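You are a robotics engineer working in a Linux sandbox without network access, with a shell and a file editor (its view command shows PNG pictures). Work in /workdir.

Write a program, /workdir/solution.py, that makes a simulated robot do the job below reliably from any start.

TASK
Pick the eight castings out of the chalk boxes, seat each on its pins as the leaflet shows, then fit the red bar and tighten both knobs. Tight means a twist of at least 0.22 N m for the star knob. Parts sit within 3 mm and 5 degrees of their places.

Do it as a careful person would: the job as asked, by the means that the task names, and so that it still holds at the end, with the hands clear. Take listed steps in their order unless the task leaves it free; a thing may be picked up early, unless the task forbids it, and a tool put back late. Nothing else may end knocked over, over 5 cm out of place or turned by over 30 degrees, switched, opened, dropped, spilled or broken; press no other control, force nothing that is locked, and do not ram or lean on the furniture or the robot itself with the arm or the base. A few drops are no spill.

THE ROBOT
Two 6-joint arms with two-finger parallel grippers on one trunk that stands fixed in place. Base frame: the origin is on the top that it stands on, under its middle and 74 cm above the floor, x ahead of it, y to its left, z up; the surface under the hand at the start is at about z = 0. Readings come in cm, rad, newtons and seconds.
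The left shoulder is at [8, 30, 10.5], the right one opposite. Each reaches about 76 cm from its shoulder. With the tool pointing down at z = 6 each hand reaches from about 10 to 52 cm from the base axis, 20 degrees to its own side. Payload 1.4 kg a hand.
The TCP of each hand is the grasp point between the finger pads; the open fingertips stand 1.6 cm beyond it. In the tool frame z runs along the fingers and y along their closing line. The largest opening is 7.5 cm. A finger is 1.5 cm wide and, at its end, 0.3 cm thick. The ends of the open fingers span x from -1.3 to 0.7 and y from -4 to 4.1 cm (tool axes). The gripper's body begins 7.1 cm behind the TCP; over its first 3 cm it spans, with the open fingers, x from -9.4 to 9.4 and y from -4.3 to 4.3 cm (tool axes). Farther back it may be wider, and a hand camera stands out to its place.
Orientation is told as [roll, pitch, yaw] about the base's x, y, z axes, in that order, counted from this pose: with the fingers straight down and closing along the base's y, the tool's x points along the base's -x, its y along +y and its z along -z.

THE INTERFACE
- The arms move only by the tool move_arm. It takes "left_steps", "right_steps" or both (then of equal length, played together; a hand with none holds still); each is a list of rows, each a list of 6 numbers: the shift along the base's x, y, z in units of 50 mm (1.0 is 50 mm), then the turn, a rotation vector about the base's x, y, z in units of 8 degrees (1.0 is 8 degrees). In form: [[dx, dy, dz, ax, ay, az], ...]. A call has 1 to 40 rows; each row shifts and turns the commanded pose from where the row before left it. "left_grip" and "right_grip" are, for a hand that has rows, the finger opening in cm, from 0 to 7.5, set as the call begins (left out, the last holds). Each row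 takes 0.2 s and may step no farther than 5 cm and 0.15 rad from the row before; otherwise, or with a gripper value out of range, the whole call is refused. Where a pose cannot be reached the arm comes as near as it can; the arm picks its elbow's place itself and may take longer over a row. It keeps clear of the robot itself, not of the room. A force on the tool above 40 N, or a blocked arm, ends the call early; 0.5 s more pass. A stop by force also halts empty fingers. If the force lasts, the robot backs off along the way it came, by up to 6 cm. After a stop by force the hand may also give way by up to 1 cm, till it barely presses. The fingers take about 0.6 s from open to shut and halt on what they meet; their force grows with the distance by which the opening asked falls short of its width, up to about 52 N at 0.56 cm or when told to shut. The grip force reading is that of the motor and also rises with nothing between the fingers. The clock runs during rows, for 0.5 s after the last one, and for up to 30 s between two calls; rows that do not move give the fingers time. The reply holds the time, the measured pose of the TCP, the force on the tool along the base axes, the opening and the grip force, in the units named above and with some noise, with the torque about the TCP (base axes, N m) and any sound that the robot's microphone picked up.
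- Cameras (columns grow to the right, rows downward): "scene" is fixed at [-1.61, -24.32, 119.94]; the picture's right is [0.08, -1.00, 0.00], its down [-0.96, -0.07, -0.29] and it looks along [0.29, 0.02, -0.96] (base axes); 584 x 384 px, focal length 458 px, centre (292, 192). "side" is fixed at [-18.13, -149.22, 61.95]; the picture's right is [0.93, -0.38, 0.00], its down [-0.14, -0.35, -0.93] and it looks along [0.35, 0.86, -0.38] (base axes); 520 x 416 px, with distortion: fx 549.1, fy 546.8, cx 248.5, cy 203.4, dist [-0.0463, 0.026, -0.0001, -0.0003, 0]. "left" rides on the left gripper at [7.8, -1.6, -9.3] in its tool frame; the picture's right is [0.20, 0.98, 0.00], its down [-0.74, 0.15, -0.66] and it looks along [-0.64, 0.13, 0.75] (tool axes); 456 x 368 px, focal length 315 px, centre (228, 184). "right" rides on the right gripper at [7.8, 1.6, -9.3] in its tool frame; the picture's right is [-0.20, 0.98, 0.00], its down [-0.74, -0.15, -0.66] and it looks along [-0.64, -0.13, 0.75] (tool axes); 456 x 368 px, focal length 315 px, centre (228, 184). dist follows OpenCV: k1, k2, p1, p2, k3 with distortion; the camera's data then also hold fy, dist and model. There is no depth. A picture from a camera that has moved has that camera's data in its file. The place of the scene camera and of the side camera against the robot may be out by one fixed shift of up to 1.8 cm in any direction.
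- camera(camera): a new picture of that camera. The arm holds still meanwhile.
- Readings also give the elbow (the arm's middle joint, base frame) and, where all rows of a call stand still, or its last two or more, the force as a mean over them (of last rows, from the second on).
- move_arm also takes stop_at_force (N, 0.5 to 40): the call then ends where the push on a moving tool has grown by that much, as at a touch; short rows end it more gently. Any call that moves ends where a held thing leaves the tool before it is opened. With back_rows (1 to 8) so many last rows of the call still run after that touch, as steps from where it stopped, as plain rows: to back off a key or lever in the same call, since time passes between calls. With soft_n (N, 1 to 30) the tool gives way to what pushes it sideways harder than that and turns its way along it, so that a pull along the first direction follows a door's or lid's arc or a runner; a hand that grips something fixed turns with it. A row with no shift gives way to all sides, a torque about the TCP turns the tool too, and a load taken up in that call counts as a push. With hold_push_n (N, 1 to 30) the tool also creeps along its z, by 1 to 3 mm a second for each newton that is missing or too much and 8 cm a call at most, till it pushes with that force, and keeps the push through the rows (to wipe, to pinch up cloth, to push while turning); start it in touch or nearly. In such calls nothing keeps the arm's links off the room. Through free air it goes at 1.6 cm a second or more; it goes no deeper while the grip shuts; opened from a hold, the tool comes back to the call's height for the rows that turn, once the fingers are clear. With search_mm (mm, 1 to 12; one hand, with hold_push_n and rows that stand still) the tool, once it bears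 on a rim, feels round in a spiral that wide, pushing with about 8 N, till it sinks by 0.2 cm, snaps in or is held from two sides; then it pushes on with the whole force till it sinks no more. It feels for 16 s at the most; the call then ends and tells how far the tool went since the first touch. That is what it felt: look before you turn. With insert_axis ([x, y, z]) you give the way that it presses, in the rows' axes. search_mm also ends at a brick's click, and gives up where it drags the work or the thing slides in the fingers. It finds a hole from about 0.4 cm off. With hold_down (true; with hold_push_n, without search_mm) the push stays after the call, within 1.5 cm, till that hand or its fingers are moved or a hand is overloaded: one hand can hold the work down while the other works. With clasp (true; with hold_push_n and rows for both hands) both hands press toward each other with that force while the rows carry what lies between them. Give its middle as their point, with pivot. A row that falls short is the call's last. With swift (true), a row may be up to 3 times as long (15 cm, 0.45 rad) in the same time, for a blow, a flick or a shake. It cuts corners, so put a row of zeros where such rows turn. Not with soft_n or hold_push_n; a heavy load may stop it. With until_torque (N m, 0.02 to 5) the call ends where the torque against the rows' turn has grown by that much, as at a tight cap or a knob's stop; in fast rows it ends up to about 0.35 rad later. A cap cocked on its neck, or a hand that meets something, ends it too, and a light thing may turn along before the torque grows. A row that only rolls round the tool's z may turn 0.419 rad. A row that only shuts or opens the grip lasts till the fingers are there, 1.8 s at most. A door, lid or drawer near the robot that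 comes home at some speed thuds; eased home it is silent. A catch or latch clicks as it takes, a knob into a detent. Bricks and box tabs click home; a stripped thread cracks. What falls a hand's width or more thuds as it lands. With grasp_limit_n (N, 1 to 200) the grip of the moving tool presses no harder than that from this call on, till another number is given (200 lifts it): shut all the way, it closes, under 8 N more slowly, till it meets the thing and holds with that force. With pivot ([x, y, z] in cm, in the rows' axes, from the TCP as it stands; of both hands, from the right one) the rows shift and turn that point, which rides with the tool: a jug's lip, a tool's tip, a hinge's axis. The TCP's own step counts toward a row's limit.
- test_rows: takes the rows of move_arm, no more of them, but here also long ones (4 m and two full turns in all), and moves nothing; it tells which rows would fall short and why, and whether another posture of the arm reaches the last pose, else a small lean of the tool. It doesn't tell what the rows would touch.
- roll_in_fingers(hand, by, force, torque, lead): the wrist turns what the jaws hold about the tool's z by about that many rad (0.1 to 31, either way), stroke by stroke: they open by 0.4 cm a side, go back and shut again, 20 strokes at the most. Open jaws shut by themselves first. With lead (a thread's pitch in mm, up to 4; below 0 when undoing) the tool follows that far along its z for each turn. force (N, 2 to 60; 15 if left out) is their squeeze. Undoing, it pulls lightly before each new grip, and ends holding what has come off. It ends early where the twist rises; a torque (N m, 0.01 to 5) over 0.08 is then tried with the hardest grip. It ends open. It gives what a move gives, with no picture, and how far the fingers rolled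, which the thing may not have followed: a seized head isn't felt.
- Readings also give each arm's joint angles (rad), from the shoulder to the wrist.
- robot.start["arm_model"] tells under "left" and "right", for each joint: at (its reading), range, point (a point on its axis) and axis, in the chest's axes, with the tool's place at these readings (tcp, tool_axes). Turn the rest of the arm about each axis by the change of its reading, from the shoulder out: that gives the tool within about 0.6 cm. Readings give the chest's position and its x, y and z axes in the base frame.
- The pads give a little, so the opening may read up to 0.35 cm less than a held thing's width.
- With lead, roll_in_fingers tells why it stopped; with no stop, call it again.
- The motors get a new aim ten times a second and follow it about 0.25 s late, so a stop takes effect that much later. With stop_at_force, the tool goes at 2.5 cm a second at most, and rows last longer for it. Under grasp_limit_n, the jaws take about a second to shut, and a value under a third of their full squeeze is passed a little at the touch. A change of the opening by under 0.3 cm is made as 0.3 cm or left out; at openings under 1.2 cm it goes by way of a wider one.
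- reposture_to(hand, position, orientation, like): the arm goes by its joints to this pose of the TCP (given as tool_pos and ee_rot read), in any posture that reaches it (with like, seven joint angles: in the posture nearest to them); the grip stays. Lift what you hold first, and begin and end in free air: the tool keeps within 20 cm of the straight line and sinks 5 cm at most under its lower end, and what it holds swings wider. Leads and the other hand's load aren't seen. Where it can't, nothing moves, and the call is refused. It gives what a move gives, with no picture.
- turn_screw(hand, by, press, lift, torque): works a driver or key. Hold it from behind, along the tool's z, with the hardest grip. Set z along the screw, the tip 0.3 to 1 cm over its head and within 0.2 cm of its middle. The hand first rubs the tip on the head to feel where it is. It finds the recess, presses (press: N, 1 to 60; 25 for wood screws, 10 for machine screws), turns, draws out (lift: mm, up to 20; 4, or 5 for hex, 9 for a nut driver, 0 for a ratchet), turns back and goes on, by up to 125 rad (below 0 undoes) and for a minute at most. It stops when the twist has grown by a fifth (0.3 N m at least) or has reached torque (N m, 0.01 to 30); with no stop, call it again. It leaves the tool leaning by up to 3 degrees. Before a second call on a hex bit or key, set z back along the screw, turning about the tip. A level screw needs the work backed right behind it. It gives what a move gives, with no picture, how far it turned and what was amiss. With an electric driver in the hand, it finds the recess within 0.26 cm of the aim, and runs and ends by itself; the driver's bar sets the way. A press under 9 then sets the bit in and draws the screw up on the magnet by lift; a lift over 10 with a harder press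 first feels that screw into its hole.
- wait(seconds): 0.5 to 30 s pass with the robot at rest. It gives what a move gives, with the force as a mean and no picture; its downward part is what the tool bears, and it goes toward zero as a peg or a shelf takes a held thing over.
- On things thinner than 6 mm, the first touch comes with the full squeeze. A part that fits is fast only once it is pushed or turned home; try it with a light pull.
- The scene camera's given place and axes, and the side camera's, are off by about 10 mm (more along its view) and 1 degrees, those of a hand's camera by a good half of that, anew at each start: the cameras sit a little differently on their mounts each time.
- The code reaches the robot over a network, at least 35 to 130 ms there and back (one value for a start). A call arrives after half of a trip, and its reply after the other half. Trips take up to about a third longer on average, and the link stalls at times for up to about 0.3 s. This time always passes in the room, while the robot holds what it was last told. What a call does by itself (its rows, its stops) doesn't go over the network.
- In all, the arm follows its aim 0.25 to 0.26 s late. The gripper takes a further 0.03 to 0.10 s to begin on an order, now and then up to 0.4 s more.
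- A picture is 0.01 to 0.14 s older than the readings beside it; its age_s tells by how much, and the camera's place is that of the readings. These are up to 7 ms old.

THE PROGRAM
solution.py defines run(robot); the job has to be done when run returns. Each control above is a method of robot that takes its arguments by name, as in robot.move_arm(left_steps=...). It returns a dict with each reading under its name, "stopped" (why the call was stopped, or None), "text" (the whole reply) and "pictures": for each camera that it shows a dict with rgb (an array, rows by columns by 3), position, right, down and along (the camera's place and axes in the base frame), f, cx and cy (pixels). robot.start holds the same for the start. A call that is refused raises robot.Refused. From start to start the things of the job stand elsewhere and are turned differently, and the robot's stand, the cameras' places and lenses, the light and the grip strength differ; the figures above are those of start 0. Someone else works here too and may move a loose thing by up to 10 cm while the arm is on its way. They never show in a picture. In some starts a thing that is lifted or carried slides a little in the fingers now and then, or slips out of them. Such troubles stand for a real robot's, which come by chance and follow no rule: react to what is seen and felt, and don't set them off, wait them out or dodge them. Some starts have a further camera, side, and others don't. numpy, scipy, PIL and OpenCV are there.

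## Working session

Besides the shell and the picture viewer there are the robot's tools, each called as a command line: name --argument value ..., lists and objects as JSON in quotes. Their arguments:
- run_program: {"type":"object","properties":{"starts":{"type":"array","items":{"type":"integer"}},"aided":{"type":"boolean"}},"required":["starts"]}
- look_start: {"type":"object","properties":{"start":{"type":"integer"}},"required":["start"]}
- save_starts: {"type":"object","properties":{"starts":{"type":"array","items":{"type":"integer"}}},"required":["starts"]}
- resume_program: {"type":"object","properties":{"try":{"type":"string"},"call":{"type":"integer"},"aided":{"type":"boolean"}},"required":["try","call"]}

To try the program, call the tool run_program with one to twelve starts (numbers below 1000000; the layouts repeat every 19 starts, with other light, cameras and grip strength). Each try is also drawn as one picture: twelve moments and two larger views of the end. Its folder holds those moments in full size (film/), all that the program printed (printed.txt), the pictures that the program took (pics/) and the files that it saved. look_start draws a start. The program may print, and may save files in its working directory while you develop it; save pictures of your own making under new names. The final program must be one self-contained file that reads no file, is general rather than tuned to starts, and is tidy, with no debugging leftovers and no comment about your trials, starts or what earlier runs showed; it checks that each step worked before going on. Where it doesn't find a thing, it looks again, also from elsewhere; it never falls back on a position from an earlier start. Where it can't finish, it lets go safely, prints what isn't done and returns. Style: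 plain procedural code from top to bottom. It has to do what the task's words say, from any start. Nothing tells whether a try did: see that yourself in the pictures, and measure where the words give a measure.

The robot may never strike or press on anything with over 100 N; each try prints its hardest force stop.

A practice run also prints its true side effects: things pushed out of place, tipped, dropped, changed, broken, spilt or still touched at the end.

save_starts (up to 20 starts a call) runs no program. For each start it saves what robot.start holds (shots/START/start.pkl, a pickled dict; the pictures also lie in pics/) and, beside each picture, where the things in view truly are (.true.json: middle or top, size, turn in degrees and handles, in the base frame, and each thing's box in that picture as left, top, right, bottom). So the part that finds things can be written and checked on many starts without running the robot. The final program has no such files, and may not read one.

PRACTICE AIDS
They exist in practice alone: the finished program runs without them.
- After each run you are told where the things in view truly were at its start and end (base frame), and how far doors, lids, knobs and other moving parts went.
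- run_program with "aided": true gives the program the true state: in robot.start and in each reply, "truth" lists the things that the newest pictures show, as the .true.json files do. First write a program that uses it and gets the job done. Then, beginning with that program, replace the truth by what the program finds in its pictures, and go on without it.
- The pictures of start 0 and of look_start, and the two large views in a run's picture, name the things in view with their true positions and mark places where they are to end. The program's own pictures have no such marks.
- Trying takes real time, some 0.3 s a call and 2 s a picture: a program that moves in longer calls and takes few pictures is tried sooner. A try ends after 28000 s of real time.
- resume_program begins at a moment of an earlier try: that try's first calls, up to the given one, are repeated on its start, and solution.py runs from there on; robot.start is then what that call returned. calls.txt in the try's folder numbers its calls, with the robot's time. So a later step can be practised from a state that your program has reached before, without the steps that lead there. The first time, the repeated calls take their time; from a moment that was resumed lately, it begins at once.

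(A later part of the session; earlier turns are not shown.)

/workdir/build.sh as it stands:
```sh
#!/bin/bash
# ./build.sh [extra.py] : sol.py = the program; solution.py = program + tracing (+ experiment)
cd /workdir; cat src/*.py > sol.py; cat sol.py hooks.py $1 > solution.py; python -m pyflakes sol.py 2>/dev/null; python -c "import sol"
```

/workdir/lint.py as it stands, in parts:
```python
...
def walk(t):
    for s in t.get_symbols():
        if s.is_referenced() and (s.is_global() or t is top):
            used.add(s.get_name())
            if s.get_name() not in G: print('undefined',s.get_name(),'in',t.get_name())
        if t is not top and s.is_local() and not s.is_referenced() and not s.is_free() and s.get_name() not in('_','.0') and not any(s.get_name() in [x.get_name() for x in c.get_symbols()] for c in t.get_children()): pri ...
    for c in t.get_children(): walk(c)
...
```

run_program --starts '[301,302,303,304,305,306,307,308,309,310,311,312]'

```text
start 301: the program ran to its end; ended at 1223 s after 526 calls; force stops 0; side effects: none; picture: runs/036_start301/film.png
truly, at the start (base frame, cm): left-hand steering arm middle [37.1, -23.8, 1.0], turned -163.0 degrees; right-hand hub carrier middle [15.4, 48.1, 1.0], turned 25.0 degrees; drop link middle [1.1, 47.8, 1.0], turned 96.0 degrees; right-hand caliper bracket middle [13.2, -0.2, 1.0], turned -92.0 degrees; left-hand caliper bracket middle [31.9, 59.2, 1.0], turned -49.0 degrees; wishbone middle [22.0, -28.9, 1.0], turned 56.0 degrees; right-hand steering arm middle [16.8, 70.6, 1.0], turned 109.0 degrees; left-hand hub carrier middle [22.6, -14.9, 1.0], turned -71.0 degrees; keeper bar middle [45.7, 26.4, 1.2], turned -92.0 degrees; star knob middle [35.3, 40.8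, 1.4], turned -147.0 degrees; star knob middle [42.3, -11.2, 1.4], turned 101.0 degrees; pin jig leaflet middle [61.2, 19.4, 13.3], turned -93.0 degrees; tape measure middle [63.5, -36.0, 3.3], turned -60.0 degrees
truly, at the end (base frame, cm): left-hand steering arm middle [32.6, 30.8, 2.8], turned -90.0 degrees; right-hand hub carrier middle [32.6, 23.5, 2.8], turned -90.0 degrees; drop link middle [32.7, 16.4, 2.8], turned -90.0 degrees; right-hand caliper bracket middle [32.7, 9.2, 2.8], turned -90.0 degrees; left-hand caliper bracket middle [21.3, 30.8, 2.8], turned 90.0 degrees; wishbone middle [21.6, 23.6, 2.8], turned 90.0 degrees; right-hand steering arm middle [21.3, 16.4, 2.8], turned 90.0 degrees; left-hand hub carrier middle [21.4, 9.2, 2.8], turned 90.0 degrees; keeper bar middle [27.0, 20.1, 5.0], turned -90.0 degrees; star knob middle [27.0, 35.8, 6.0], turned -139.0 degrees; star knob middle [27.0, 4.2, 6.0], turned 149.0 degrees
Done: castings seated, bar fitted, both knobs tight.

start 302: the program ran to its end; ended at 1212 s after 526 calls; force stops 0; side effects: none; picture: runs/036_start302/film.png
truly, at the start (base frame, cm): left-hand steering arm middle [40.6, -13.8, 1.0], turned -111.0 degrees; right-hand hub carrier middle [25.0, 57.9, 1.0], turned -168.0 degrees; drop link middle [-0.8, 51.1, 1.0], turned 26.0 degrees; right-hand caliper bracket middle [14.4, 5.5, 1.0], turned -159.0 degrees; left-hand caliper bracket middle [51.4, 57.7, 1.0], turned -74.0 degrees; wishbone middle [36.5, 3.5, 1.0], turned -64.0 degrees; right-hand steering arm middle [29.7, 78.2, 1.0], turned -55.0 degrees; left-hand hub carrier middle [20.3, -9.7, 1.0], turned -49.0 degrees; keeper bar middle [43.5, 29.6, 1.2], turned -90.0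 degrees; star knob middle [39.9, 58.1, 1.4], turned 138.0 degrees; star knob middle [51.8, 2.5, 1.4], turned 167.0 degrees; pin jig leaflet middle [60.9, 29.6, 13.3], turned -93.0 degrees; tape measure middle [63.5, -26.0, 3.3], turned -60.0 degrees
truly, at the end (base frame, cm): left-hand steering arm middle [32.6, 40.8, 2.8], turned -90.0 degrees; right-hand hub carrier middle [32.6, 33.6, 2.8], turned -90.0 degrees; drop link middle [32.7, 26.5, 2.8], turned -90.0 degrees; right-hand caliper bracket middle [32.7, 19.2, 2.8], turned -90.0 degrees; left-hand caliper bracket middle [21.3, 40.8, 2.8], turned 90.0 degrees; wishbone middle [21.6, 33.6, 2.8], turned 90.0 degrees; right-hand steering arm middle [21.3, 26.4, 2.8], turned 90.0 degrees; left-hand hub carrier middle [21.4, 19.2, 2.8], turned 90.0 degrees; keeper bar middle [27.0, 30.1, 5.0], turned -90.0 degrees; star knob middle [27.0, 45.8, 6.0], turned 12.0 degrees; star knob middle [27.0, 14.2, 6.0], turned 120.0 degrees
Done: castings seated, bar fitted, both knobs tight.

start 303: the program ran to its end; ended at 1123 s after 500 calls; force stops 0; side effects: none; picture: runs/036_start303/film.png
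truly, at the start (base frame, cm): left-hand steering arm middle [26.5, -55.3, 1.0], turned 108.0 degrees; right-hand hub carrier middle [13.3, 0.3, 1.0], turned 42.0 degrees; drop link middle [40.3, 17.6, 1.0], turned 11.0 degrees; right-hand caliper bracket middle [30.5, -38.5, 1.0], turned -58.0 degrees; left-hand caliper bracket middle [21.9, 19.2, 1.0], turned -92.0 degrees; wishbone middle [45.0, -39.8, 1.0], turned 90.0 degrees; right-hand steering arm middle [29.6, 35.1, 1.0], turned -77.0 degrees; left-hand hub carrier middle [15.8, -42.7, 1.0], turned -94.0 degrees; keeper bar middle [48.3, -9.0, 1.2], turned -92.0 degrees; star knob middle [33.2, 14.3, 1.4], turned -107.0 degrees; star knob middle [56.4, -49.6, 1.4], turned 143.0 degrees; pin jig leaflet middle [65.5, -17.2, 13.3], turned -87.0 degrees; calculator middle [66.5, 41.0, 1.0], turned -102.0 degrees
truly, at the end (base frame, cm): left-hand steering arm middle [37.6, -4.2, 2.8], turned -90.0 degrees; right-hand hub carrier middle [37.6, -11.4, 2.8], turned -90.0 degrees; drop link middle [37.7, -18.6, 2.8], turned -90.0 degrees; right-hand caliper bracket middle [37.7, -25.8, 2.8], turned -90.0 degrees; left-hand caliper bracket middle [26.3, -4.2, 2.8], turned 90.0 degrees; wishbone middle [26.7, -11.4, 2.8], turned 90.0 degrees; right-hand steering arm middle [26.3, -18.6, 2.8], turned 90.0 degrees; left-hand hub carrier middle [26.3, -25.8, 2.8], turned 90.0 degrees; keeper bar middle [32.0, -15.0, 5.0], turned -90.0 degrees; star knob middle [32.0, 0.8, 6.0], turned -166.0 degrees; star knob middle [32.0, -30.8, 6.0], turned 31.0 degrees
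Done: castings seated, bar fitted, both knobs tight.

start 304: the program ran to its end; ended at 1232 s after 539 calls; force stops 0; side effects: none; picture: runs/036_start304/film.png
truly, at the start (base frame, cm): left-hand steering arm middle [35.5, -70.9, 1.0], turned -126.0 degrees; right-hand hub carrier middle [8.8, -13.2, 1.0], turned -136.0 degrees; drop link middle [29.6, 23.8, 1.0], turned -66.0 degrees; right-hand caliper bracket middle [13.3, -53.4, 1.0], turned 97.0 degrees; left-hand caliper bracket middle [32.9, 2.0, 1.0], turned -108.0 degrees; wishbone middle [45.4, -49.8, 1.0], turned 66.0 degrees; right-hand steering arm middle [11.7, 15.3, 1.0], turned -167.0 degrees; left-hand hub carrier middle [50.8, -72.1, 1.0], turned -7.0 degrees; keeper bar middle [50.5, -19.4, 1.2], turned -90.0 degrees; star knob middle [50.0, 12.3, 1.4], turned 14.0 degrees; star knob middle [63.4, -58.9, 1.4], turned 2.0 degrees; calculator middle [66.5, 31.0, 1.0], turned -102.0 degrees
truly, at the end (base frame, cm): left-hand steering arm middle [37.7, -14.2, 2.8], turned -90.0 degrees; right-hand hub carrier middle [37.6, -21.4, 2.8], turned -91.0 degrees; drop link middle [37.7, -28.6, 2.8], turned -90.0 degrees; right-hand caliper bracket middle [37.7, -35.8, 2.8], turned -90.0 degrees; left-hand caliper bracket middle [26.3, -14.2, 2.8], turned 90.0 degrees; wishbone middle [26.7, -21.4, 2.8], turned 90.0 degrees; right-hand steering arm middle [26.4, -28.6, 2.8], turned 90.0 degrees; left-hand hub carrier middle [26.4, -35.8, 2.8], turned 90.0 degrees; keeper bar middle [32.0, -25.0, 5.0], turned -90.0 degrees; star knob middle [32.0, -9.2, 6.0], turned -48.0 degrees; star knob middle [32.0, -40.8, 6.0], turned 0.0 degrees; hub nut middle [25.0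, 94.5, 0.7], turned -80.0 degrees
Done: castings seated, bar fitted, both knobs tight.

start 305: the program ran to its end; ended at 1244 s after 551 calls; force stops 0; side effects: none; picture: runs/036_start305/film.png
truly, at the start (base frame, cm): left-hand steering arm middle [26.4, -60.5, 1.0], turned 120.0 degrees; right-hand hub carrier middle [13.1, -13.8, 1.0], turned -16.0 degrees; drop link middle [47.5, 15.2, 1.0], turned 165.0 degrees; right-hand caliper bracket middle [17.0, -47.1, 1.0], turned 106.0 degrees; left-hand caliper bracket middle [45.1, -1.8, 1.0], turned 72.0 degrees; wishbone middle [54.3, -50.2, 1.0], turned -71.0 degrees; right-hand steering arm middle [9.0, 10.3, 1.0], turned 0.0 degrees; left-hand hub carrier middle [7.7, -63.1, 1.0], turned -151.0 degrees; keeper bar middle [47.9, -26.5, 1.2], turned -93.0 degrees; star knob middle [37.8, 7.0, 1.4], turned 147.0 degrees; star knob middle [46.4, -68.8, 1.4], turned 44.0 degrees; pin jig leaflet middle [65.0, -19.0, 13.3], turned -91.0 degrees; calculator middle [66.5, 31.0, 1.0], turned -102.0 degrees
truly, at the end (base frame, cm): left-hand steering arm middle [37.7, -14.2, 2.8], turned -90.0 degrees; right-hand hub carrier middle [37.6, -21.4, 2.8], turned -90.0 degrees; drop link middle [37.7, -28.6, 2.8], turned -90.0 degrees; right-hand caliper bracket middle [37.7, -35.8, 2.8], turned -90.0 degrees; left-hand caliper bracket middle [26.3, -14.2, 2.8], turned 90.0 degrees; wishbone middle [26.6, -21.4, 2.8], turned 90.0 degrees; right-hand steering arm middle [26.4, -28.6, 2.8], turned 90.0 degrees; left-hand hub carrier middle [26.4, -35.8, 2.8], turned 90.0 degrees; keeper bar middle [32.0, -25.1, 5.0], turned -90.0 degrees; star knob middle [32.0, -9.2, 6.0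], turned 119.0 degrees; star knob middle [32.0, -40.8, 6.0], turned -179.0 degrees
Done: castings seated, bar fitted, both knobs tight.

start 306: the program ran to its end; ended at 1302 s after 564 calls; force stops 0; side effects: none; picture: runs/036_start306/film.png
truly, at the start (base frame, cm): left-hand steering arm middle [44.0, -63.0, 1.0], turned 89.0 degrees; right-hand hub carrier middle [4.7, -12.2, 1.0], turned 85.0 degrees; drop link middle [49.4, 16.4, 1.0], turned -91.0 degrees; right-hand caliper bracket middle [8.4, -62.0, 1.0], turned 105.0 degrees; left-hand caliper bracket middle [31.8, 4.1, 1.0], turned 34.0 degrees; wishbone middle [31.2, -62.6, 1.0], turned -173.0 degrees; right-hand steering arm middle [16.3, 11.1, 1.0], turned 66.0 degrees; left-hand hub carrier middle [29.9, -49.2, 1.0], turned -12.0 degrees; keeper bar middle [48.7, -32.6, 1.2], turned -90.0 degrees; star knob middle [60.9, 2.9, 1.4], turned 85.0 degrees; star knob middle [52.9, -56.5, 1.4], turned 111.0 degrees; calculator middle [66.5, 31.0, 1.0], turned -102.0 degrees
truly, at the end (base frame, cm): left-hand steering arm middle [37.7, -14.2, 2.8], turned -90.0 degrees; right-hand hub carrier middle [37.6, -21.4, 2.8], turned -90.0 degrees; drop link middle [37.7, -28.6, 2.8], turned -90.0 degrees; right-hand caliper bracket middle [37.7, -35.8, 2.8], turned -90.0 degrees; left-hand caliper bracket middle [26.3, -14.2, 2.8], turned 90.0 degrees; wishbone middle [26.7, -21.4, 2.8], turned 90.0 degrees; right-hand steering arm middle [26.3, -28.6, 2.8], turned 90.0 degrees; left-hand hub carrier middle [26.4, -35.8, 2.8], turned 90.0 degrees; keeper bar middle [32.0, -25.1, 5.0], turned 90.0 degrees; star knob middle [32.0, -9.2, 6.0], turned 25.0 degrees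; star knob middle [32.0, -40.8, 6.0], turned 179.0 degrees
Done: castings seated, bar fitted, both knobs tight.

start 307: the program ran to its end; ended at 1286 s after 556 calls; force stops 0; side effects: none; picture: runs/036_start307/film.png
truly, at the start (base frame, cm): left-hand steering arm middle [57.3, -21.1, 1.0], turned -175.0 degrees; right-hand hub carrier middle [9.7, 11.4, 1.0], turned -149.0 degrees; drop link middle [47.5, 49.7, 1.0], turned 154.0 degrees; right-hand caliper bracket middle [17.5, -13.2, 1.0], turned -105.0 degrees; left-hand caliper bracket middle [32.6, 39.1, 1.0], turned -64.0 degrees; wishbone middle [46.8, -28.8, 1.0], turned 161.0 degrees; right-hand steering arm middle [22.9, 60.3, 1.0], turned 21.0 degrees; left-hand hub carrier middle [35.5, -15.5, 1.0], turned 138.0 degrees; keeper bar middle [48.9, 16.1, 1.2], turned -85.0 degrees; star knob middle [37.4, 54.6, 1.4], turned 3.0 degrees; star knob middle [47.1, -7.4, 1.4], turned 49.0 degrees; pin jig leaflet middle [64.6, 12.6, 13.3], turned -92.0 degrees; tape measure middle [68.5, -46.0, 3.3], turned -60.0 degrees
truly, at the end (base frame, cm): left-hand steering arm middle [37.7, 20.8, 2.8], turned -90.0 degrees; right-hand hub carrier middle [37.6, 13.6, 2.8], turned -90.0 degrees; drop link middle [37.7, 6.4, 2.8], turned -90.0 degrees; right-hand caliper bracket middle [37.7, -0.9, 2.8], turned -90.0 degrees; left-hand caliper bracket middle [26.3, 20.8, 2.8], turned 90.0 degrees; wishbone middle [26.6, 13.6, 2.8], turned 91.0 degrees; right-hand steering arm middle [26.3, 6.4, 2.8], turned 91.0 degrees; left-hand hub carrier middle [26.4, -0.8, 2.8], turned 90.0 degrees; keeper bar middle [32.0, 10.1, 5.0], turned -90.0 degrees; star knob middle [32.0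, 25.8, 6.0], turned 14.0 degrees; star knob middle [32.0, -5.8, 6.0], turned 75.0 degrees
Done: castings seated, bar fitted, both knobs tight.

start 308: the program ran to its end; ended at 1207 s after 520 calls; force stops 0; side effects: none; picture: runs/036_start308/film.png
truly, at the start (base frame, cm): left-hand steering arm middle [27.4, -43.0, 1.0], turned 166.0 degrees; right-hand hub carrier middle [14.3, 14.9, 1.0], turned 26.0 degrees; drop link middle [32.4, 48.3, 1.0], turned 177.0 degrees; right-hand caliper bracket middle [37.7, -28.9, 1.0], turned 68.0 degrees; left-hand caliper bracket middle [37.6, 18.7, 1.0], turned -46.0 degrees; wishbone middle [38.0, -38.6, 1.0], turned 96.0 degrees; right-hand steering arm middle [21.5, 42.4, 1.0], turned 131.0 degrees; left-hand hub carrier middle [14.6, -47.1, 1.0], turned -141.0 degrees; keeper bar middle [49.4, -3.3, 1.2], turned -91.0 degrees; star knob middle [40.1, 38.6, 1.4], turned 107.0 degrees; star knob middle [52.4, -30.3, 1.4], turned -66.0 degrees; calculator middle [66.5, 51.0, 1.0], turned -102.0 degrees; pin jig leaflet middle [64.7, -0.4, 13.3], turned -91.0 degrees
truly, at the end (base frame, cm): left-hand steering arm middle [37.6, 5.9, 2.8], turned -90.0 degrees; right-hand hub carrier middle [37.6, -1.4, 2.8], turned -90.0 degrees; drop link middle [37.7, -8.6, 2.8], turned -89.0 degrees; right-hand caliper bracket middle [37.7, -15.8, 2.8], turned -90.0 degrees; left-hand caliper bracket middle [26.3, 5.8, 2.8], turned 90.0 degrees; wishbone middle [26.7, -1.4, 2.8], turned 90.0 degrees; right-hand steering arm middle [26.3, -8.6, 2.8], turned 90.0 degrees; left-hand hub carrier middle [26.4, -15.8, 2.8], turned 90.0 degrees; keeper bar middle [32.1, -5.0, 5.0], turned -90.0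 degrees; star knob middle [32.0, 10.8, 6.0], turned 59.0 degrees; star knob middle [32.0, -20.8, 6.0], turned 142.0 degrees
Done: castings seated, bar fitted, both knobs tight.

start 309: the program ran to its end; ended at 1184 s after 513 calls; force stops 0; side effects: none; picture: runs/036_start309/film.png
truly, at the start (base frame, cm): left-hand steering arm middle [23.6, -12.0, 1.0], turned -86.0 degrees; right-hand hub carrier middle [32.5, 43.0, 1.0], turned -84.0 degrees; drop link middle [21.6, 66.5, 1.0], turned 27.0 degrees; right-hand caliper bracket middle [24.6, -3.5, 1.0], turned -85.0 degrees; left-hand caliper bracket middle [38.8, 51.1, 1.0], turned 94.0 degrees; wishbone middle [59.5, -7.3, 1.0], turned 107.0 degrees; right-hand steering arm middle [21.3, 53.5, 1.0], turned 28.0 degrees; left-hand hub carrier middle [22.3, -31.5, 1.0], turned 134.0 degrees; keeper bar middle [42.4, 12.4, 1.2], turned -90.0 degrees; star knob middle [12.5, 40.2, 1.4], turned -178.0 degrees; star knob middle [38.0, -19.4, 1.4], turned -25.0 degrees; tape measure middle [63.5, -36.0, 3.3], turned -60.0 degrees
truly, at the end (base frame, cm): left-hand steering arm middle [32.6, 30.8, 2.8], turned -90.0 degrees; right-hand hub carrier middle [32.6, 23.6, 2.8], turned -90.0 degrees; drop link middle [32.7, 16.4, 2.8], turned -91.0 degrees; right-hand caliper bracket middle [32.7, 9.2, 2.8], turned -90.0 degrees; left-hand caliper bracket middle [21.3, 30.8, 2.8], turned 90.0 degrees; wishbone middle [21.7, 23.6, 2.8], turned 90.0 degrees; right-hand steering arm middle [21.4, 16.4, 2.8], turned 90.0 degrees; left-hand hub carrier middle [21.4, 9.2, 2.8], turned 90.0 degrees; keeper bar middle [27.0, 20.0, 5.0], turned -90.0 degrees; star knob middle [27.0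, 35.8, 6.0], turned 163.0 degrees; star knob middle [27.0, 4.2, 6.0], turned -90.0 degrees
Done: castings seated, bar fitted, both knobs tight.

start 310: the program ran to its end; ended at 1188 s after 527 calls; force stops 0; side effects: none; picture: runs/036_start310/film.png
truly, at the start (base frame, cm): left-hand steering arm middle [41.5, -34.0, 1.0], turned 105.0 degrees; right-hand hub carrier middle [45.0, 28.2, 1.0], turned 87.0 degrees; drop link middle [9.8, 7.5, 1.0], turned -21.0 degrees; right-hand caliper bracket middle [25.3, -45.7, 1.0], turned -169.0 degrees; left-hand caliper bracket middle [32.0, 20.2, 1.0], turned 31.0 degrees; wishbone middle [22.8, -34.6, 1.0], turned -96.0 degrees; right-hand steering arm middle [23.6, 31.8, 1.0], turned 110.0 degrees; left-hand hub carrier middle [5.3, -45.7, 1.0], turned 46.0 degrees; keeper bar middle [45.6, -4.8, 1.2], turned -84.0 degrees; star knob middle [22.1, 12.6, 1.4], turned -172.0 degrees; star knob middle [44.0, -45.3, 1.4], turned -82.0 degrees; pin jig leaflet middle [60.9, -10.0, 13.3], turned -90.0 degrees; calculator middle [61.5, 46.0, 1.0], turned -102.0 degrees; tape measure middle [63.5, -66.0, 3.3], turned -60.0 degrees
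truly, at the end (base frame, cm): left-hand steering arm middle [32.6, 0.8, 2.8], turned -90.0 degrees; right-hand hub carrier middle [32.7, -6.4, 2.8], turned -90.0 degrees; drop link middle [32.7, -13.6, 2.8], turned -90.0 degrees; right-hand caliper bracket middle [32.7, -20.8, 2.8], turned -90.0 degrees; left-hand caliper bracket middle [21.3, 0.8, 2.8], turned 90.0 degrees; wishbone middle [21.6, -6.4, 2.8], turned 90.0 degrees; right-hand steering arm middle [21.4, -13.6, 2.8], turned 90.0 degrees; left-hand hub carrier middle [21.4, -20.8, 2.8], turned 90.0 degrees; keeper bar middle [27.0, -10.0, 5.0], turned -90.0 degrees; star knob middle [27.0, 5.8, 6.0], turned 87.0 degrees; star knob middle [27.0, -25.8, 6.0], turned -74.0 degrees
Done: castings seated, bar fitted, both knobs tight.

start 311: the program ran to its end; ended at 1319 s after 577 calls; force stops 0; side effects: none; picture: runs/036_start311/film.png
truly, at the start (base frame, cm): left-hand steering arm middle [41.1, -43.8, 1.0], turned 86.0 degrees; right-hand hub carrier middle [14.1, 14.7, 1.0], turned 118.0 degrees; drop link middle [29.8, 32.1, 1.0], turned -53.0 degrees; right-hand caliper bracket middle [23.6, -15.0, 1.0], turned 78.0 degrees; left-hand caliper bracket middle [45.0, 30.5, 1.0], turned 106.0 degrees; wishbone middle [21.7, -35.4, 1.0], turned 70.0 degrees; right-hand steering arm middle [20.7, 48.6, 1.0], turned -165.0 degrees; left-hand hub carrier middle [53.2, -26.6, 1.0], turned 3.0 degrees; keeper bar middle [47.7, 1.4, 1.2], turned -89.0 degrees; star knob middle [48.5, 38.9, 1.4], turned 92.0 degrees; star knob middle [41.2, -21.0, 1.4], turned 118.0 degrees; pin jig leaflet middle [66.4, 11.3, 13.3], turned -92.0 degrees; tape measure middle [68.5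, -51.0, 3.3], turned -60.0 degrees; calculator middle [66.5, 61.0, 1.0], turned -102.0 degrees
truly, at the end (base frame, cm): left-hand steering arm middle [37.6, 15.8, 2.8], turned -90.0 degrees; right-hand hub carrier middle [37.6, 8.6, 2.8], turned -90.0 degrees; drop link middle [37.7, 1.4, 2.8], turned -90.0 degrees; right-hand caliper bracket middle [37.7, -5.8, 2.8], turned -90.0 degrees; left-hand caliper bracket middle [26.3, 15.8, 2.8], turned 90.0 degrees; wishbone middle [26.7, 8.6, 2.8], turned 90.0 degrees; right-hand steering arm middle [26.3, 1.4, 2.8], turned 90.0 degrees; left-hand hub carrier middle [26.4, -5.8, 2.8], turned 90.0 degrees; keeper bar middle [31.9, 4.9, 5.0], turned -90.0 degrees; star knob middle [32.0, 20.8, 6.0], turned 132.0 degrees; star knob middle [32.0, -10.8, 6.0], turned 143.0 degrees
Done: castings seated, bar fitted, both knobs tight.

start 312: the program ran to its end; ended at 1225 s after 532 calls; force stops 0; side effects: none; picture: runs/036_start312/film.png
truly, at the start (base frame, cm): left-hand steering arm middle [42.6, -52.4, 1.0], turned -41.0 degrees; right-hand hub carrier middle [54.2, 23.4, 1.0], turned -24.0 degrees; drop link middle [41.9, 26.9, 1.0], turned 6.0 degrees; right-hand caliper bracket middle [14.1, -42.1, 1.0], turned 91.0 degrees; left-hand caliper bracket middle [13.9, 0.5, 1.0], turned -40.0 degrees; wishbone middle [60.4, -48.9, 1.0], turned -59.0 degrees; right-hand steering arm middle [24.2, 28.9, 1.0], turned -146.0 degrees; left-hand hub carrier middle [28.4, -49.0, 1.0], turned 50.0 degrees; keeper bar middle [49.8, -6.3, 1.2], turned 95.0 degrees; star knob middle [22.6, 10.3, 1.4], turned 77.0 degrees; star knob middle [41.6, -36.3, 1.4], turned 104.0 degrees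; calculator middle [66.5, 41.0, 1.0], turned -102.0 degrees
truly, at the end (base frame, cm): left-hand steering arm middle [37.7, -4.2, 2.8], turned -90.0 degrees; right-hand hub carrier middle [37.6, -11.4, 2.8], turned -90.0 degrees; drop link middle [37.7, -18.6, 2.8], turned -90.0 degrees; right-hand caliper bracket middle [37.7, -25.8, 2.8], turned -90.0 degrees; left-hand caliper bracket middle [26.3, -4.1, 2.8], turned 90.0 degrees; wishbone middle [26.7, -11.4, 2.8], turned 90.0 degrees; right-hand steering arm middle [26.3, -18.6, 2.8], turned 90.0 degrees; left-hand hub carrier middle [26.4, -25.8, 2.8], turned 89.0 degrees; keeper bar middle [32.0, -15.1, 5.0], turned -90.0 degrees; star knob middle [32.0, 0.8, 6.0], turned 105.0 degrees; star knob middle [32.0, -30.8, 6.0], turned 151.0 degrees
Done: castings seated, bar fitted, both knobs tight.
```

```bash
cd /workdir && ./build.sh && cp sol.py solution.py && cmp sol.py sol_v36.py && wc -l solution.py && awk 'length>120' solution.py | wc -l && grep -nE "open\(|pickle|print\(|truth|import " solution.py | head -40; ls runs | tail -15
```

```text
2312 solution.py
0
7:import cv2
8:import numpy as np
9:from numpy.linalg import inv, norm
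10:from scipy.ndimage import map_coordinates
11:from scipy.optimize import minimize
12:from scipy.spatial.distance import cdist
13:from scipy.spatial.transform import Rotation
2047:def move_into_the_open(job, name, tried):
2090:            if not move_into_the_open(job, name, tried):
2256:            if last_round and move_into_the_open(job, name, tried):
2309:        print("Stopped:", error)
2312:    print("Not done: " + ", ".join(left) if left else "Done: castings seated, bar fitted, both knobs tight.")
033_start292
034_start292
035_start300
036_start301
036_start302
036_start303
036_start304
036_start305
036_start306
036_start307
036_start308
036_start309
036_start310
036_start311
036_start312
```

```bash
cd /workdir && for d in runs/036_*; do echo "$d: $(grep -ciE 'recover' $d/log.txt 2>/dev/null) recover; $(grep -c "robot's body" $d/log.txt 2>/dev/null) body; $(grep -ciE 'thud' $d/log.txt) thud; $(grep -ciE 'left the tool|leaves the tool|slipped' $d/log.txt) slip"; done | head -20
```

```text
runs/036_start301: 0 recover; 0 body; 0 thud; 0 slip
runs/036_start302: 0 recover; 0 body; 0 thud; 0 slip
runs/036_start303: 0 recover; 0 body; 0 thud; 0 slip
runs/036_start304: 1 recover; 0 body; 0 thud; 0 slip
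runs/036_start305: 0 recover; 0 body; 0 thud; 0 slip
runs/036_start306: 0 recover; 0 body; 0 thud; 0 slip
runs/036_start307: 0 recover; 0 body; 0 thud; 0 slip
runs/036_start308: 0 recover; 0 body; 0 thud; 0 slip
runs/036_start309: 1 recover; 0 body; 0 thud; 0 slip
runs/036_start310: 0 recover; 0 body; 0 thud; 0 slip
runs/036_start311: 1 recover; 0 body; 0 thud; 2 slip
runs/036_start312: 0 recover; 0 body; 0 thud; 0 slip
```

```bash
cd /workdir && grep -nE '#|"""' solution.py | grep -iE 'trial|earlier|start [0-9]|runs? [0-9]|debug|todo|hack|fixme|showed|was seen|found that' | head -20; echo ---; sed -n 1,110p solution.py | cut -c1-130
```

```text
---
"""Load the pin jig: seat eight castings, fit the red keeper bar, tighten both star knobs.

Lengths are in cm and angles in rad. A pose is a 4 x 4 matrix. The scene camera gives the rough
places. The hand cameras give the exact ones: they see the fingers, the thing between them and
the yellow outlines on the jig in one picture, so the arms' own errors drop out.
"""
import cv2
import numpy as np
from numpy.linalg import inv, norm
from scipy.ndimage import map_coordinates
from scipy.optimize import minimize
from scipy.spatial.distance import cdist
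from scipy.spatial.transform import Rotation

DEG = np.pi / 180
PIXEL_WEIGHT = 0.5

# ---------------------------------------------------------------- the robot

SIDES = ("left", "right")
BASE = {"left": (6.0, 30.0), "right": (6.0, -30.0)}
SHOULDER_Z, SHOULDER_OUT, UPPER_ARM, FOREARM = 10.5, 2.0, 26.4, (24.5, 6.0)
WRIST, HAND, TCP_OUT = 7.39, 16.64, 4.4
DOWN = np.diag([-1.0, 1.0, -1.0, 1.0])
JOINT_RANGE = {"left": np.array([[-1.7, -1.2, 0.6, -1.5, -1.45, -2.03], [2.55, 2.0, 3.0, 1.52, 1.45, 2.03]]),
               "right": np.array([[-2.55, -1.2, 0.6, -1.5, -1.45, -2.03], [1.7, 2.0, 3.0, 1.52, 1.45, 2.03]])}
# Friction makes a joint trail its command by about TRAIL; LEVER is its distance from the tool.
TRAIL = np.array([0.4, 1.35, 1.2, 1.25, 0.97, 0.8]) * DEG
LEVER = np.array([40.0, 40.0, 36.0, 25.0, 18.0, 8.0])
# How far each joint gives, per cm of lever, under the weight of the bar.
GIVE = np.array([0.0, 0.05, 0.03, 0.3, 0.3, 0.3]) * DEG
# Postures of the left arm: drawn in, turned out of the other's way, and out of the scene camera's view.
TUCKED = np.array([0.0, 0.0, 1.55, 1.35, 0.0, 0.0])
ASIDE = np.array([1.1, 0.0, 1.55, 1.35, 0.0, 0.0])
AWAY = np.array([2.45, 0.5, 1.2, 1.2, 0.0, 0.0])
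# Ways between two postures, plainest first: how far the arm draws in, and which joint lags by how much.
WAYS = [(lift, joint, lag) for joint, lag in ((0, 0), (0, -0.5), (0, 0.5), (5, 0.5), (5, -0.5))
        for lift in (0, 0.1, 0.2, 0.35, 0.5, 0.75, 1.0)]
OPEN, TIP = 7.5, 1.6
# Limits of the grip force, in N.
GENTLE, FIRM = 5.0, 200.0
# The hand may lean about its closing line, fingers outward, to reach farther.
LEANS = np.array([-24, -16, -8, 0, 8, 16, 24, 32, 38, 44]) * DEG
CAMERA_AT, VIEW_RAY = np.array([7.8, 0.0, -9.3]), np.array([-0.49, 0.0, 0.872])
# A finger's outline as its camera sees it, in tool axes, y counted from the gripping face.
FINGER_OUTLINE = np.array([[0.52, 2.23, -4.33], [0.57, 0.85, -1.17], [0.62, 0.31, 1.56],
                           [0.56, 0.05, 1.5], [-0.55, 0.04, 1.46], [-2.81, 0.12, -0.99]])
# Its cross sections: z, least x, greatest x, inner y, outer y.
FINGER_SECTIONS = [(1.55, -0.55, 0.62, 0.0, 0.3), (-1.15, -2.9, 0.6, 0.05, 0.85),
                   (-4.3, -5.8, 0.7, 0.15, 2.3), (-7.0, -7.5, 0.9, 0.3, 3.6)]
# The arms refuse poses at which one of these balls (x, y, z, radius in tool axes) meets the robot's
# body, taken as upright rounded boxes: x, y, half length, half width, height, rounding.
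GUARDS = np.array([(x, way * y, z, radius) for way in (-1, 1) for x, y, z, radius in
                   [(0.3, 4.9, -2.8, 1.3), (-0.5, 3.4, -4.8, 3.3), (-4.8, 0.6, -7.4, 6.9), (-4.8, 6.2, -5.6, 1.3),
                    (8.9, 2.0, -9.4, 2.0)]])
BODY = [(6, 30, 0, 0, 10.65, 5.8), (6, 30, 4.0, 11.8, 3.7, 0), (6, -30, 0, 0, 10.65, 5.8), (6, -30, 4.0, 11.8, 3.7, 0),
        (0, 0, 0, 0, 100, 4.0)]
# The forearm keeps POST_ROOM from the post; beyond an x of NEAR_ROBOT the hand is clear of all of it.
POST_ROOM, NEAR_ROBOT = 7.5, 26.0

# ---------------------------------------------------------------- the work

# A casting is a set of bosses (x, y, radius, bore radius) joined by webs (boss, boss, half
# width at each end). Boss 0 lies under the bar; x points from there to the edge of the jig.
CASTING_HEIGHT, WEB_HEIGHT, WEB_RIB = 2.0, 1.1, (0.25, 1.5)
SHAPES = {
    "steering arm": dict(bosses=[(0, 0, 1.1, 0.5), (3.4, 0, 1.1, 0.5), (8.2, 2.6, 1.2, 0.6)],
                         webs=[(0, 1, 0.92, 0.92), (1, 2, 0.92, 0.72)], pinned=[0, 2]),
    "hub carrier": dict(bosses=[(0, 0, 1.1, 0.5), (4.4, 0, 2.1, 1.3), (8.4, 2.4, 0.9, 0.4)],
                        webs=[(0, 1, 0.82, 1.3), (1, 2, 1.1, 0.61)], pinned=[0, 1]),
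    "drop link": dict(bosses=[(0, 0, 1.1, 0.5), (8.0, 0, 1.5, 0.8)],
                      webs=[(0, 1, 0.71, 0.9)], pinned=[0, 1]),
    "caliper bracket": dict(bosses=[(0, 0, 1.1, 0.5), (8.4, 0, 1.1, 0.5), (3.0, 2.9, 1.0, 0.4)],
                            webs=[(0, 1, 0.61, 0.61), (1, 2, 0.61, 0.61), (0, 2, 0.61, 0.61)], pinned=[0, 1]),
    "wishbone": dict(bosses=[(0, 0, 1.1, 0.5), (7.8, 1.8, 1.0, 0.5), (7.8, -1.8, 1.0, 0.5)],
                     webs=[(0, 1, 0.62, 0.62), (0, 2, 0.62, 0.62)], pinned=[0, 1, 2]),
}
# Where the jaws take each shape: x, y, the directions of the jaws' faces in degrees, width, cost.
# Grips that cost ROUGH_GRIP or more serve mainly to move a casting to a handier place.
ROUGH_GRIP, SECOND_MOVE = 2.0, 40.0
GRIPS = {
    "steering arm": [(5.4, 1.1, [28], 1.7, 0.2), (3.37, 0.12, [14], 2.3, 0.6), (8.3, 2.65, [8, 48], 2.4, 2.0),
                     (8.4, 2.7, [-5, 62], 2.5, 3.0), (-0.2, 0, [-15, 15], 2.3, 2.5), (-0.3, 0, [-30, 30], 2.4, 3.5)],
    "hub carrier": [(4.4, 0, [5, 15, 25], 4.2, 0.0), (4.4, 0, [-5, 35], 4.2, 0.4), (4.4, 0, [-15, 45], 4.2, 1.0),
                    (4.4, 0, [-25, 55], 4.3, 2.5)],
    "drop link": [(4.2, 0, [0], 1.65, 0.0), (8.0, 0, [-25, -12, 12, 25], 3.0, 2.0), (8.2, 0, [-40, 40], 3.1, 3.0)],
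    "caliper bracket": [(3.0, 1.65, [0], 4.5, 0.0), (3.0, 1.6, [-10, 10], 4.6, 2.0), (8.6, 0, [-28, -14], 2.4, 3.0),
                        (-0.3, -0.1, [22, 37], 2.5, 3.5)],
    "wishbone": [(4.8, 0, [0], 3.9, 0.0), (7.8, 0, [0], 5.6, 2.0), (-0.2, 0, [-15, 15], 2.3, 3.0),
                 (-0.3, 0, [-30, 30], 2.4, 4.0)],
}
# The jaws open by SPARE more than a grip's width; where there is no room for that, by LEAST_SPARE.
SPARE, LEAST_SPARE = 2.0, 1.0
# A fallen thing may be met with the jaws turned by this much about their x and z.
SKEWS = np.array([(0, 0), (20, 0), (-20, 0), (0, 15), (0, -15)]) * DEG
# The nests in the leaflet's order: shape, hand (-1 is its mirror image), row, y on the jig.
NESTS = {
    "far steering arm": ("steering arm", 1, 1, 9.48), "far hub carrier": ("hub carrier", -1, 1, 4.21),
    "drop link": ("drop link", 1, 1, -3.61), "far caliper bracket": ("caliper bracket", -1, 1, -9.43),
    "near caliper bracket": ("caliper bracket", 1, -1, 12.23), "wishbone": ("wishbone", 1, -1, 3.61),
    "near steering arm": ("steering arm", -1, -1, -4.97), "near hub carrier": ("hub carrier", 1, -1, -10.23),
}
ROW_X, OUTLINE_GAP = 1.52, 0.1
# The jig's origin is the middle of its plate's top.
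PLATE_HALF, PLATE_TOP = (12.5, 17.8), 1.2
PAD_TOP, INNER_PIN_TOP, PIN_TOP, POST_TOP, STUD_TOP, STUD_Y = 0.6, 2.4, 3.7, 2.6, 4.5, 15.8
PAD_OUT, JIG_CELL = 0.35, 0.05
RIM_IN, RIM_OUT, RIM_Z, RING_POINTS = 0.01, 0.04, 0.03, 28
BAR_HALF, BAR_THICK, RIB_HALF, RIB_TOP = (17.2, 2.2), 0.8, (11.0, 0.6), 2.4
KNOB_HEIGHT, KNOB_HUB, STAR_FOOT, STAR_CORE, LOBE_OUT, LOBE_RADIUS = 2.7, 0.8, 1.57, 1.39, 1.376, 0.53
```

```bash
cd /workdir && sed -n 2195,2312p solution.py; python3 - <<'E'
import ast,re
src=open('/workdir/solution.py').read()
t=ast.parse(src)
names=[n.name for n in t.body if isinstance(n,(ast.FunctionDef,ast.ClassDef))]
for n in t.body:
    if isinstance(n,ast.Assign):
        for x in n.targets:
            for y in ast.walk(x):
                if isinstance(y,ast.Name): names.append(y.id)
print('unused:',[n for n in names if len(re.findall(r'\b'+n+r'\b',src))<2])
E
```

```text
        let_go(job, arm, KNOB_OPENING)
        if turns_left <= -3:
            break
    job["stuck" if felt or turns_left <= -3 else "fallen"].add(model["name"])


# ---------------------------------------------------------------- the job

def new_job(robot):
    models = [*map(casting_model, NESTS), bar_model(), knob_model("left knob", 1), knob_model("right knob", -1)]
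    return {"robot": robot, "arms": {side: new_arm(robot.start, side) for side in SIDES},
            "models": {model["name"]: model for model in models},
            "outlines": jig_map(), "jig": jig_model(), "body": body_model(), "belief": np.zeros(len(DOUBT)),
            "doubt": np.diag(DOUBT ** 2), "scene fix": np.eye(4), "jig seen": False, "leaflet": None,
            "places": {}, "sure": set(), "done": set(), "fallen": set(), "stuck": set(), "dead ends": [],
            "glimpses": [], "bare": np.zeros(MAP[1], bool)}


def get_bearings(job):
    """Parks the arms, finds the jig and the leaflet, calibrates both arms, and surveys the table."""
    draw_maps(job)
    for arm in job["arms"].values():
        drive(job, arm, joint_path(arm["q"], TUCKED + [arm["q"][0], 0, 0, 0, 0, 0], 5.0), rest=0)
    for posture in (AWAY, ASIDE, AWAY):
        for arm in job["arms"].values():
            park(job, arm, posture)
        pic = scene_picture(job)
        score, rough = spot_rectangle(pic, "blue", PLATE_HALF, PLATE_TOP)
        if score >= 0.2:
            break
    else:
        return False
    job["belief"][JIG_AT] = *rough[:2, 3], yaw_of(rough), PLATE_TOP
    job["jig seen"], job["leaflet"] = True, spot_leaflet(pic, rough)
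    draw_maps(job)
    for side in sorted(SIDES, key=lambda side: -norm(rough[:2, 3] - BASE[side])):
        views = JIG_VIEWS if norm(rough[:2, 3] - BASE[side]) < 48 else JIG_VIEWS[:3]
        if not calibrate(job, job["arms"][side], views) and not calibrate(job, job["arms"][side], JIG_VIEWS[::-1]):
            return False
    job["scene fix"] = shift(*(jig_of(job["belief"]) - rough)[:2, 3])
    pic["pose"] = job["scene fix"] @ pic["given"]
    job["leaflet"] = spot_leaflet(pic, jig_of(job["belief"]))
    survey(job, pic)
    return True


def install(job, name, last_round):
    """Gets one thing into its place on the jig, starting over from a new look after each mishap.

    Once an arm has refused a grip close to the robot, both are asked beforehand. A thing that is too
    hemmed in for its usual grips waits till the last round, and is then taken by any grip.
    """
    model, tried, cramped = job["models"][name], [], False
    for _ in range(12):
        if name in job["fallen"]:
            recover(job, name, job["places"][name], 18.0)
            job["fallen"].discard(name)
        if name in job["done"] | job["stuck"] or not find(job, name):
            return
        plan = (None if cramped else plan_move(job, name)) or plan_move(job, name, LEAST_SPARE, ask=cramped)
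        if plan is None:
            if last_round and move_into_the_open(job, name, tried):
                continue
            return
        arm, origin = job["arms"][plan["side"]], levelled(job["places"][name], 0.0)
        arm["barred"] = False
        picked = pick(job, arm, name, plan["grip"], plan["spare"])
        cramped = not picked and (cramped or arm["barred"]) and origin[0, 3] < NEAR_ROBOT
        if not picked:
            note_setback(job, name, plan)
        elif plan["spot"] is not None:
            set_down(job, arm, plan["spot"])
        elif not seat(job, arm, plan["turn"]):
            if arm["thing"]:
                note_setback(job, name, plan)
                set_down(job, arm, origin)
        elif model["kind"] == "knob":
            tighten(job, arm)
        else:
            let_go(job, arm, arm["gap"] + (1.1 if model["kind"] == "casting" else SPARE))
            if not check_off(job, arm, name):
                job["fallen"].add(name)
        if arm["gap"] < 0.5:
            let_go(job, arm, 0.0)


def load_jig(job):
    """The leaflet's steps in their order. A thing that fails is tried again after the others."""
    for step in (list(NESTS), ["red bar"], ["left knob", "right knob"]):
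        for last_round in (False, True):
            for name in step:
                install(job, name, last_round)
        if not job["done"].issuperset(step):
            return


def clear_away(job):
    """Lays down whatever a hand still holds, and parks the arms."""
    draw_maps(job)
    for arm in job["arms"].values():
        if arm["thing"]:
            spots = free_spots(job, arm["thing"])
            spots = spots[leeway(job, arm["side"], spots @ inv(arm["held"])) > 0]
            here = thing_of(job, arm)
            set_down(job, arm, min(spots, key=lambda spot: norm(spot - here), default=levelled(here, 0.0)))
        park(job, arm, ASIDE)


def run(robot):
    job = new_job(robot)
    try:
        if get_bearings(job):
            load_jig(job)
    except (robot.Refused, cv2.error, ValueError) as error:
        print("Stopped:", error)
    clear_away(job)
    left = [name for name in job["models"] if name not in job["done"]]
    print("Not done: " + ", ".join(left) if left else "Done: castings seated, bar fitted, both knobs tight.")
unused: ['run']
```

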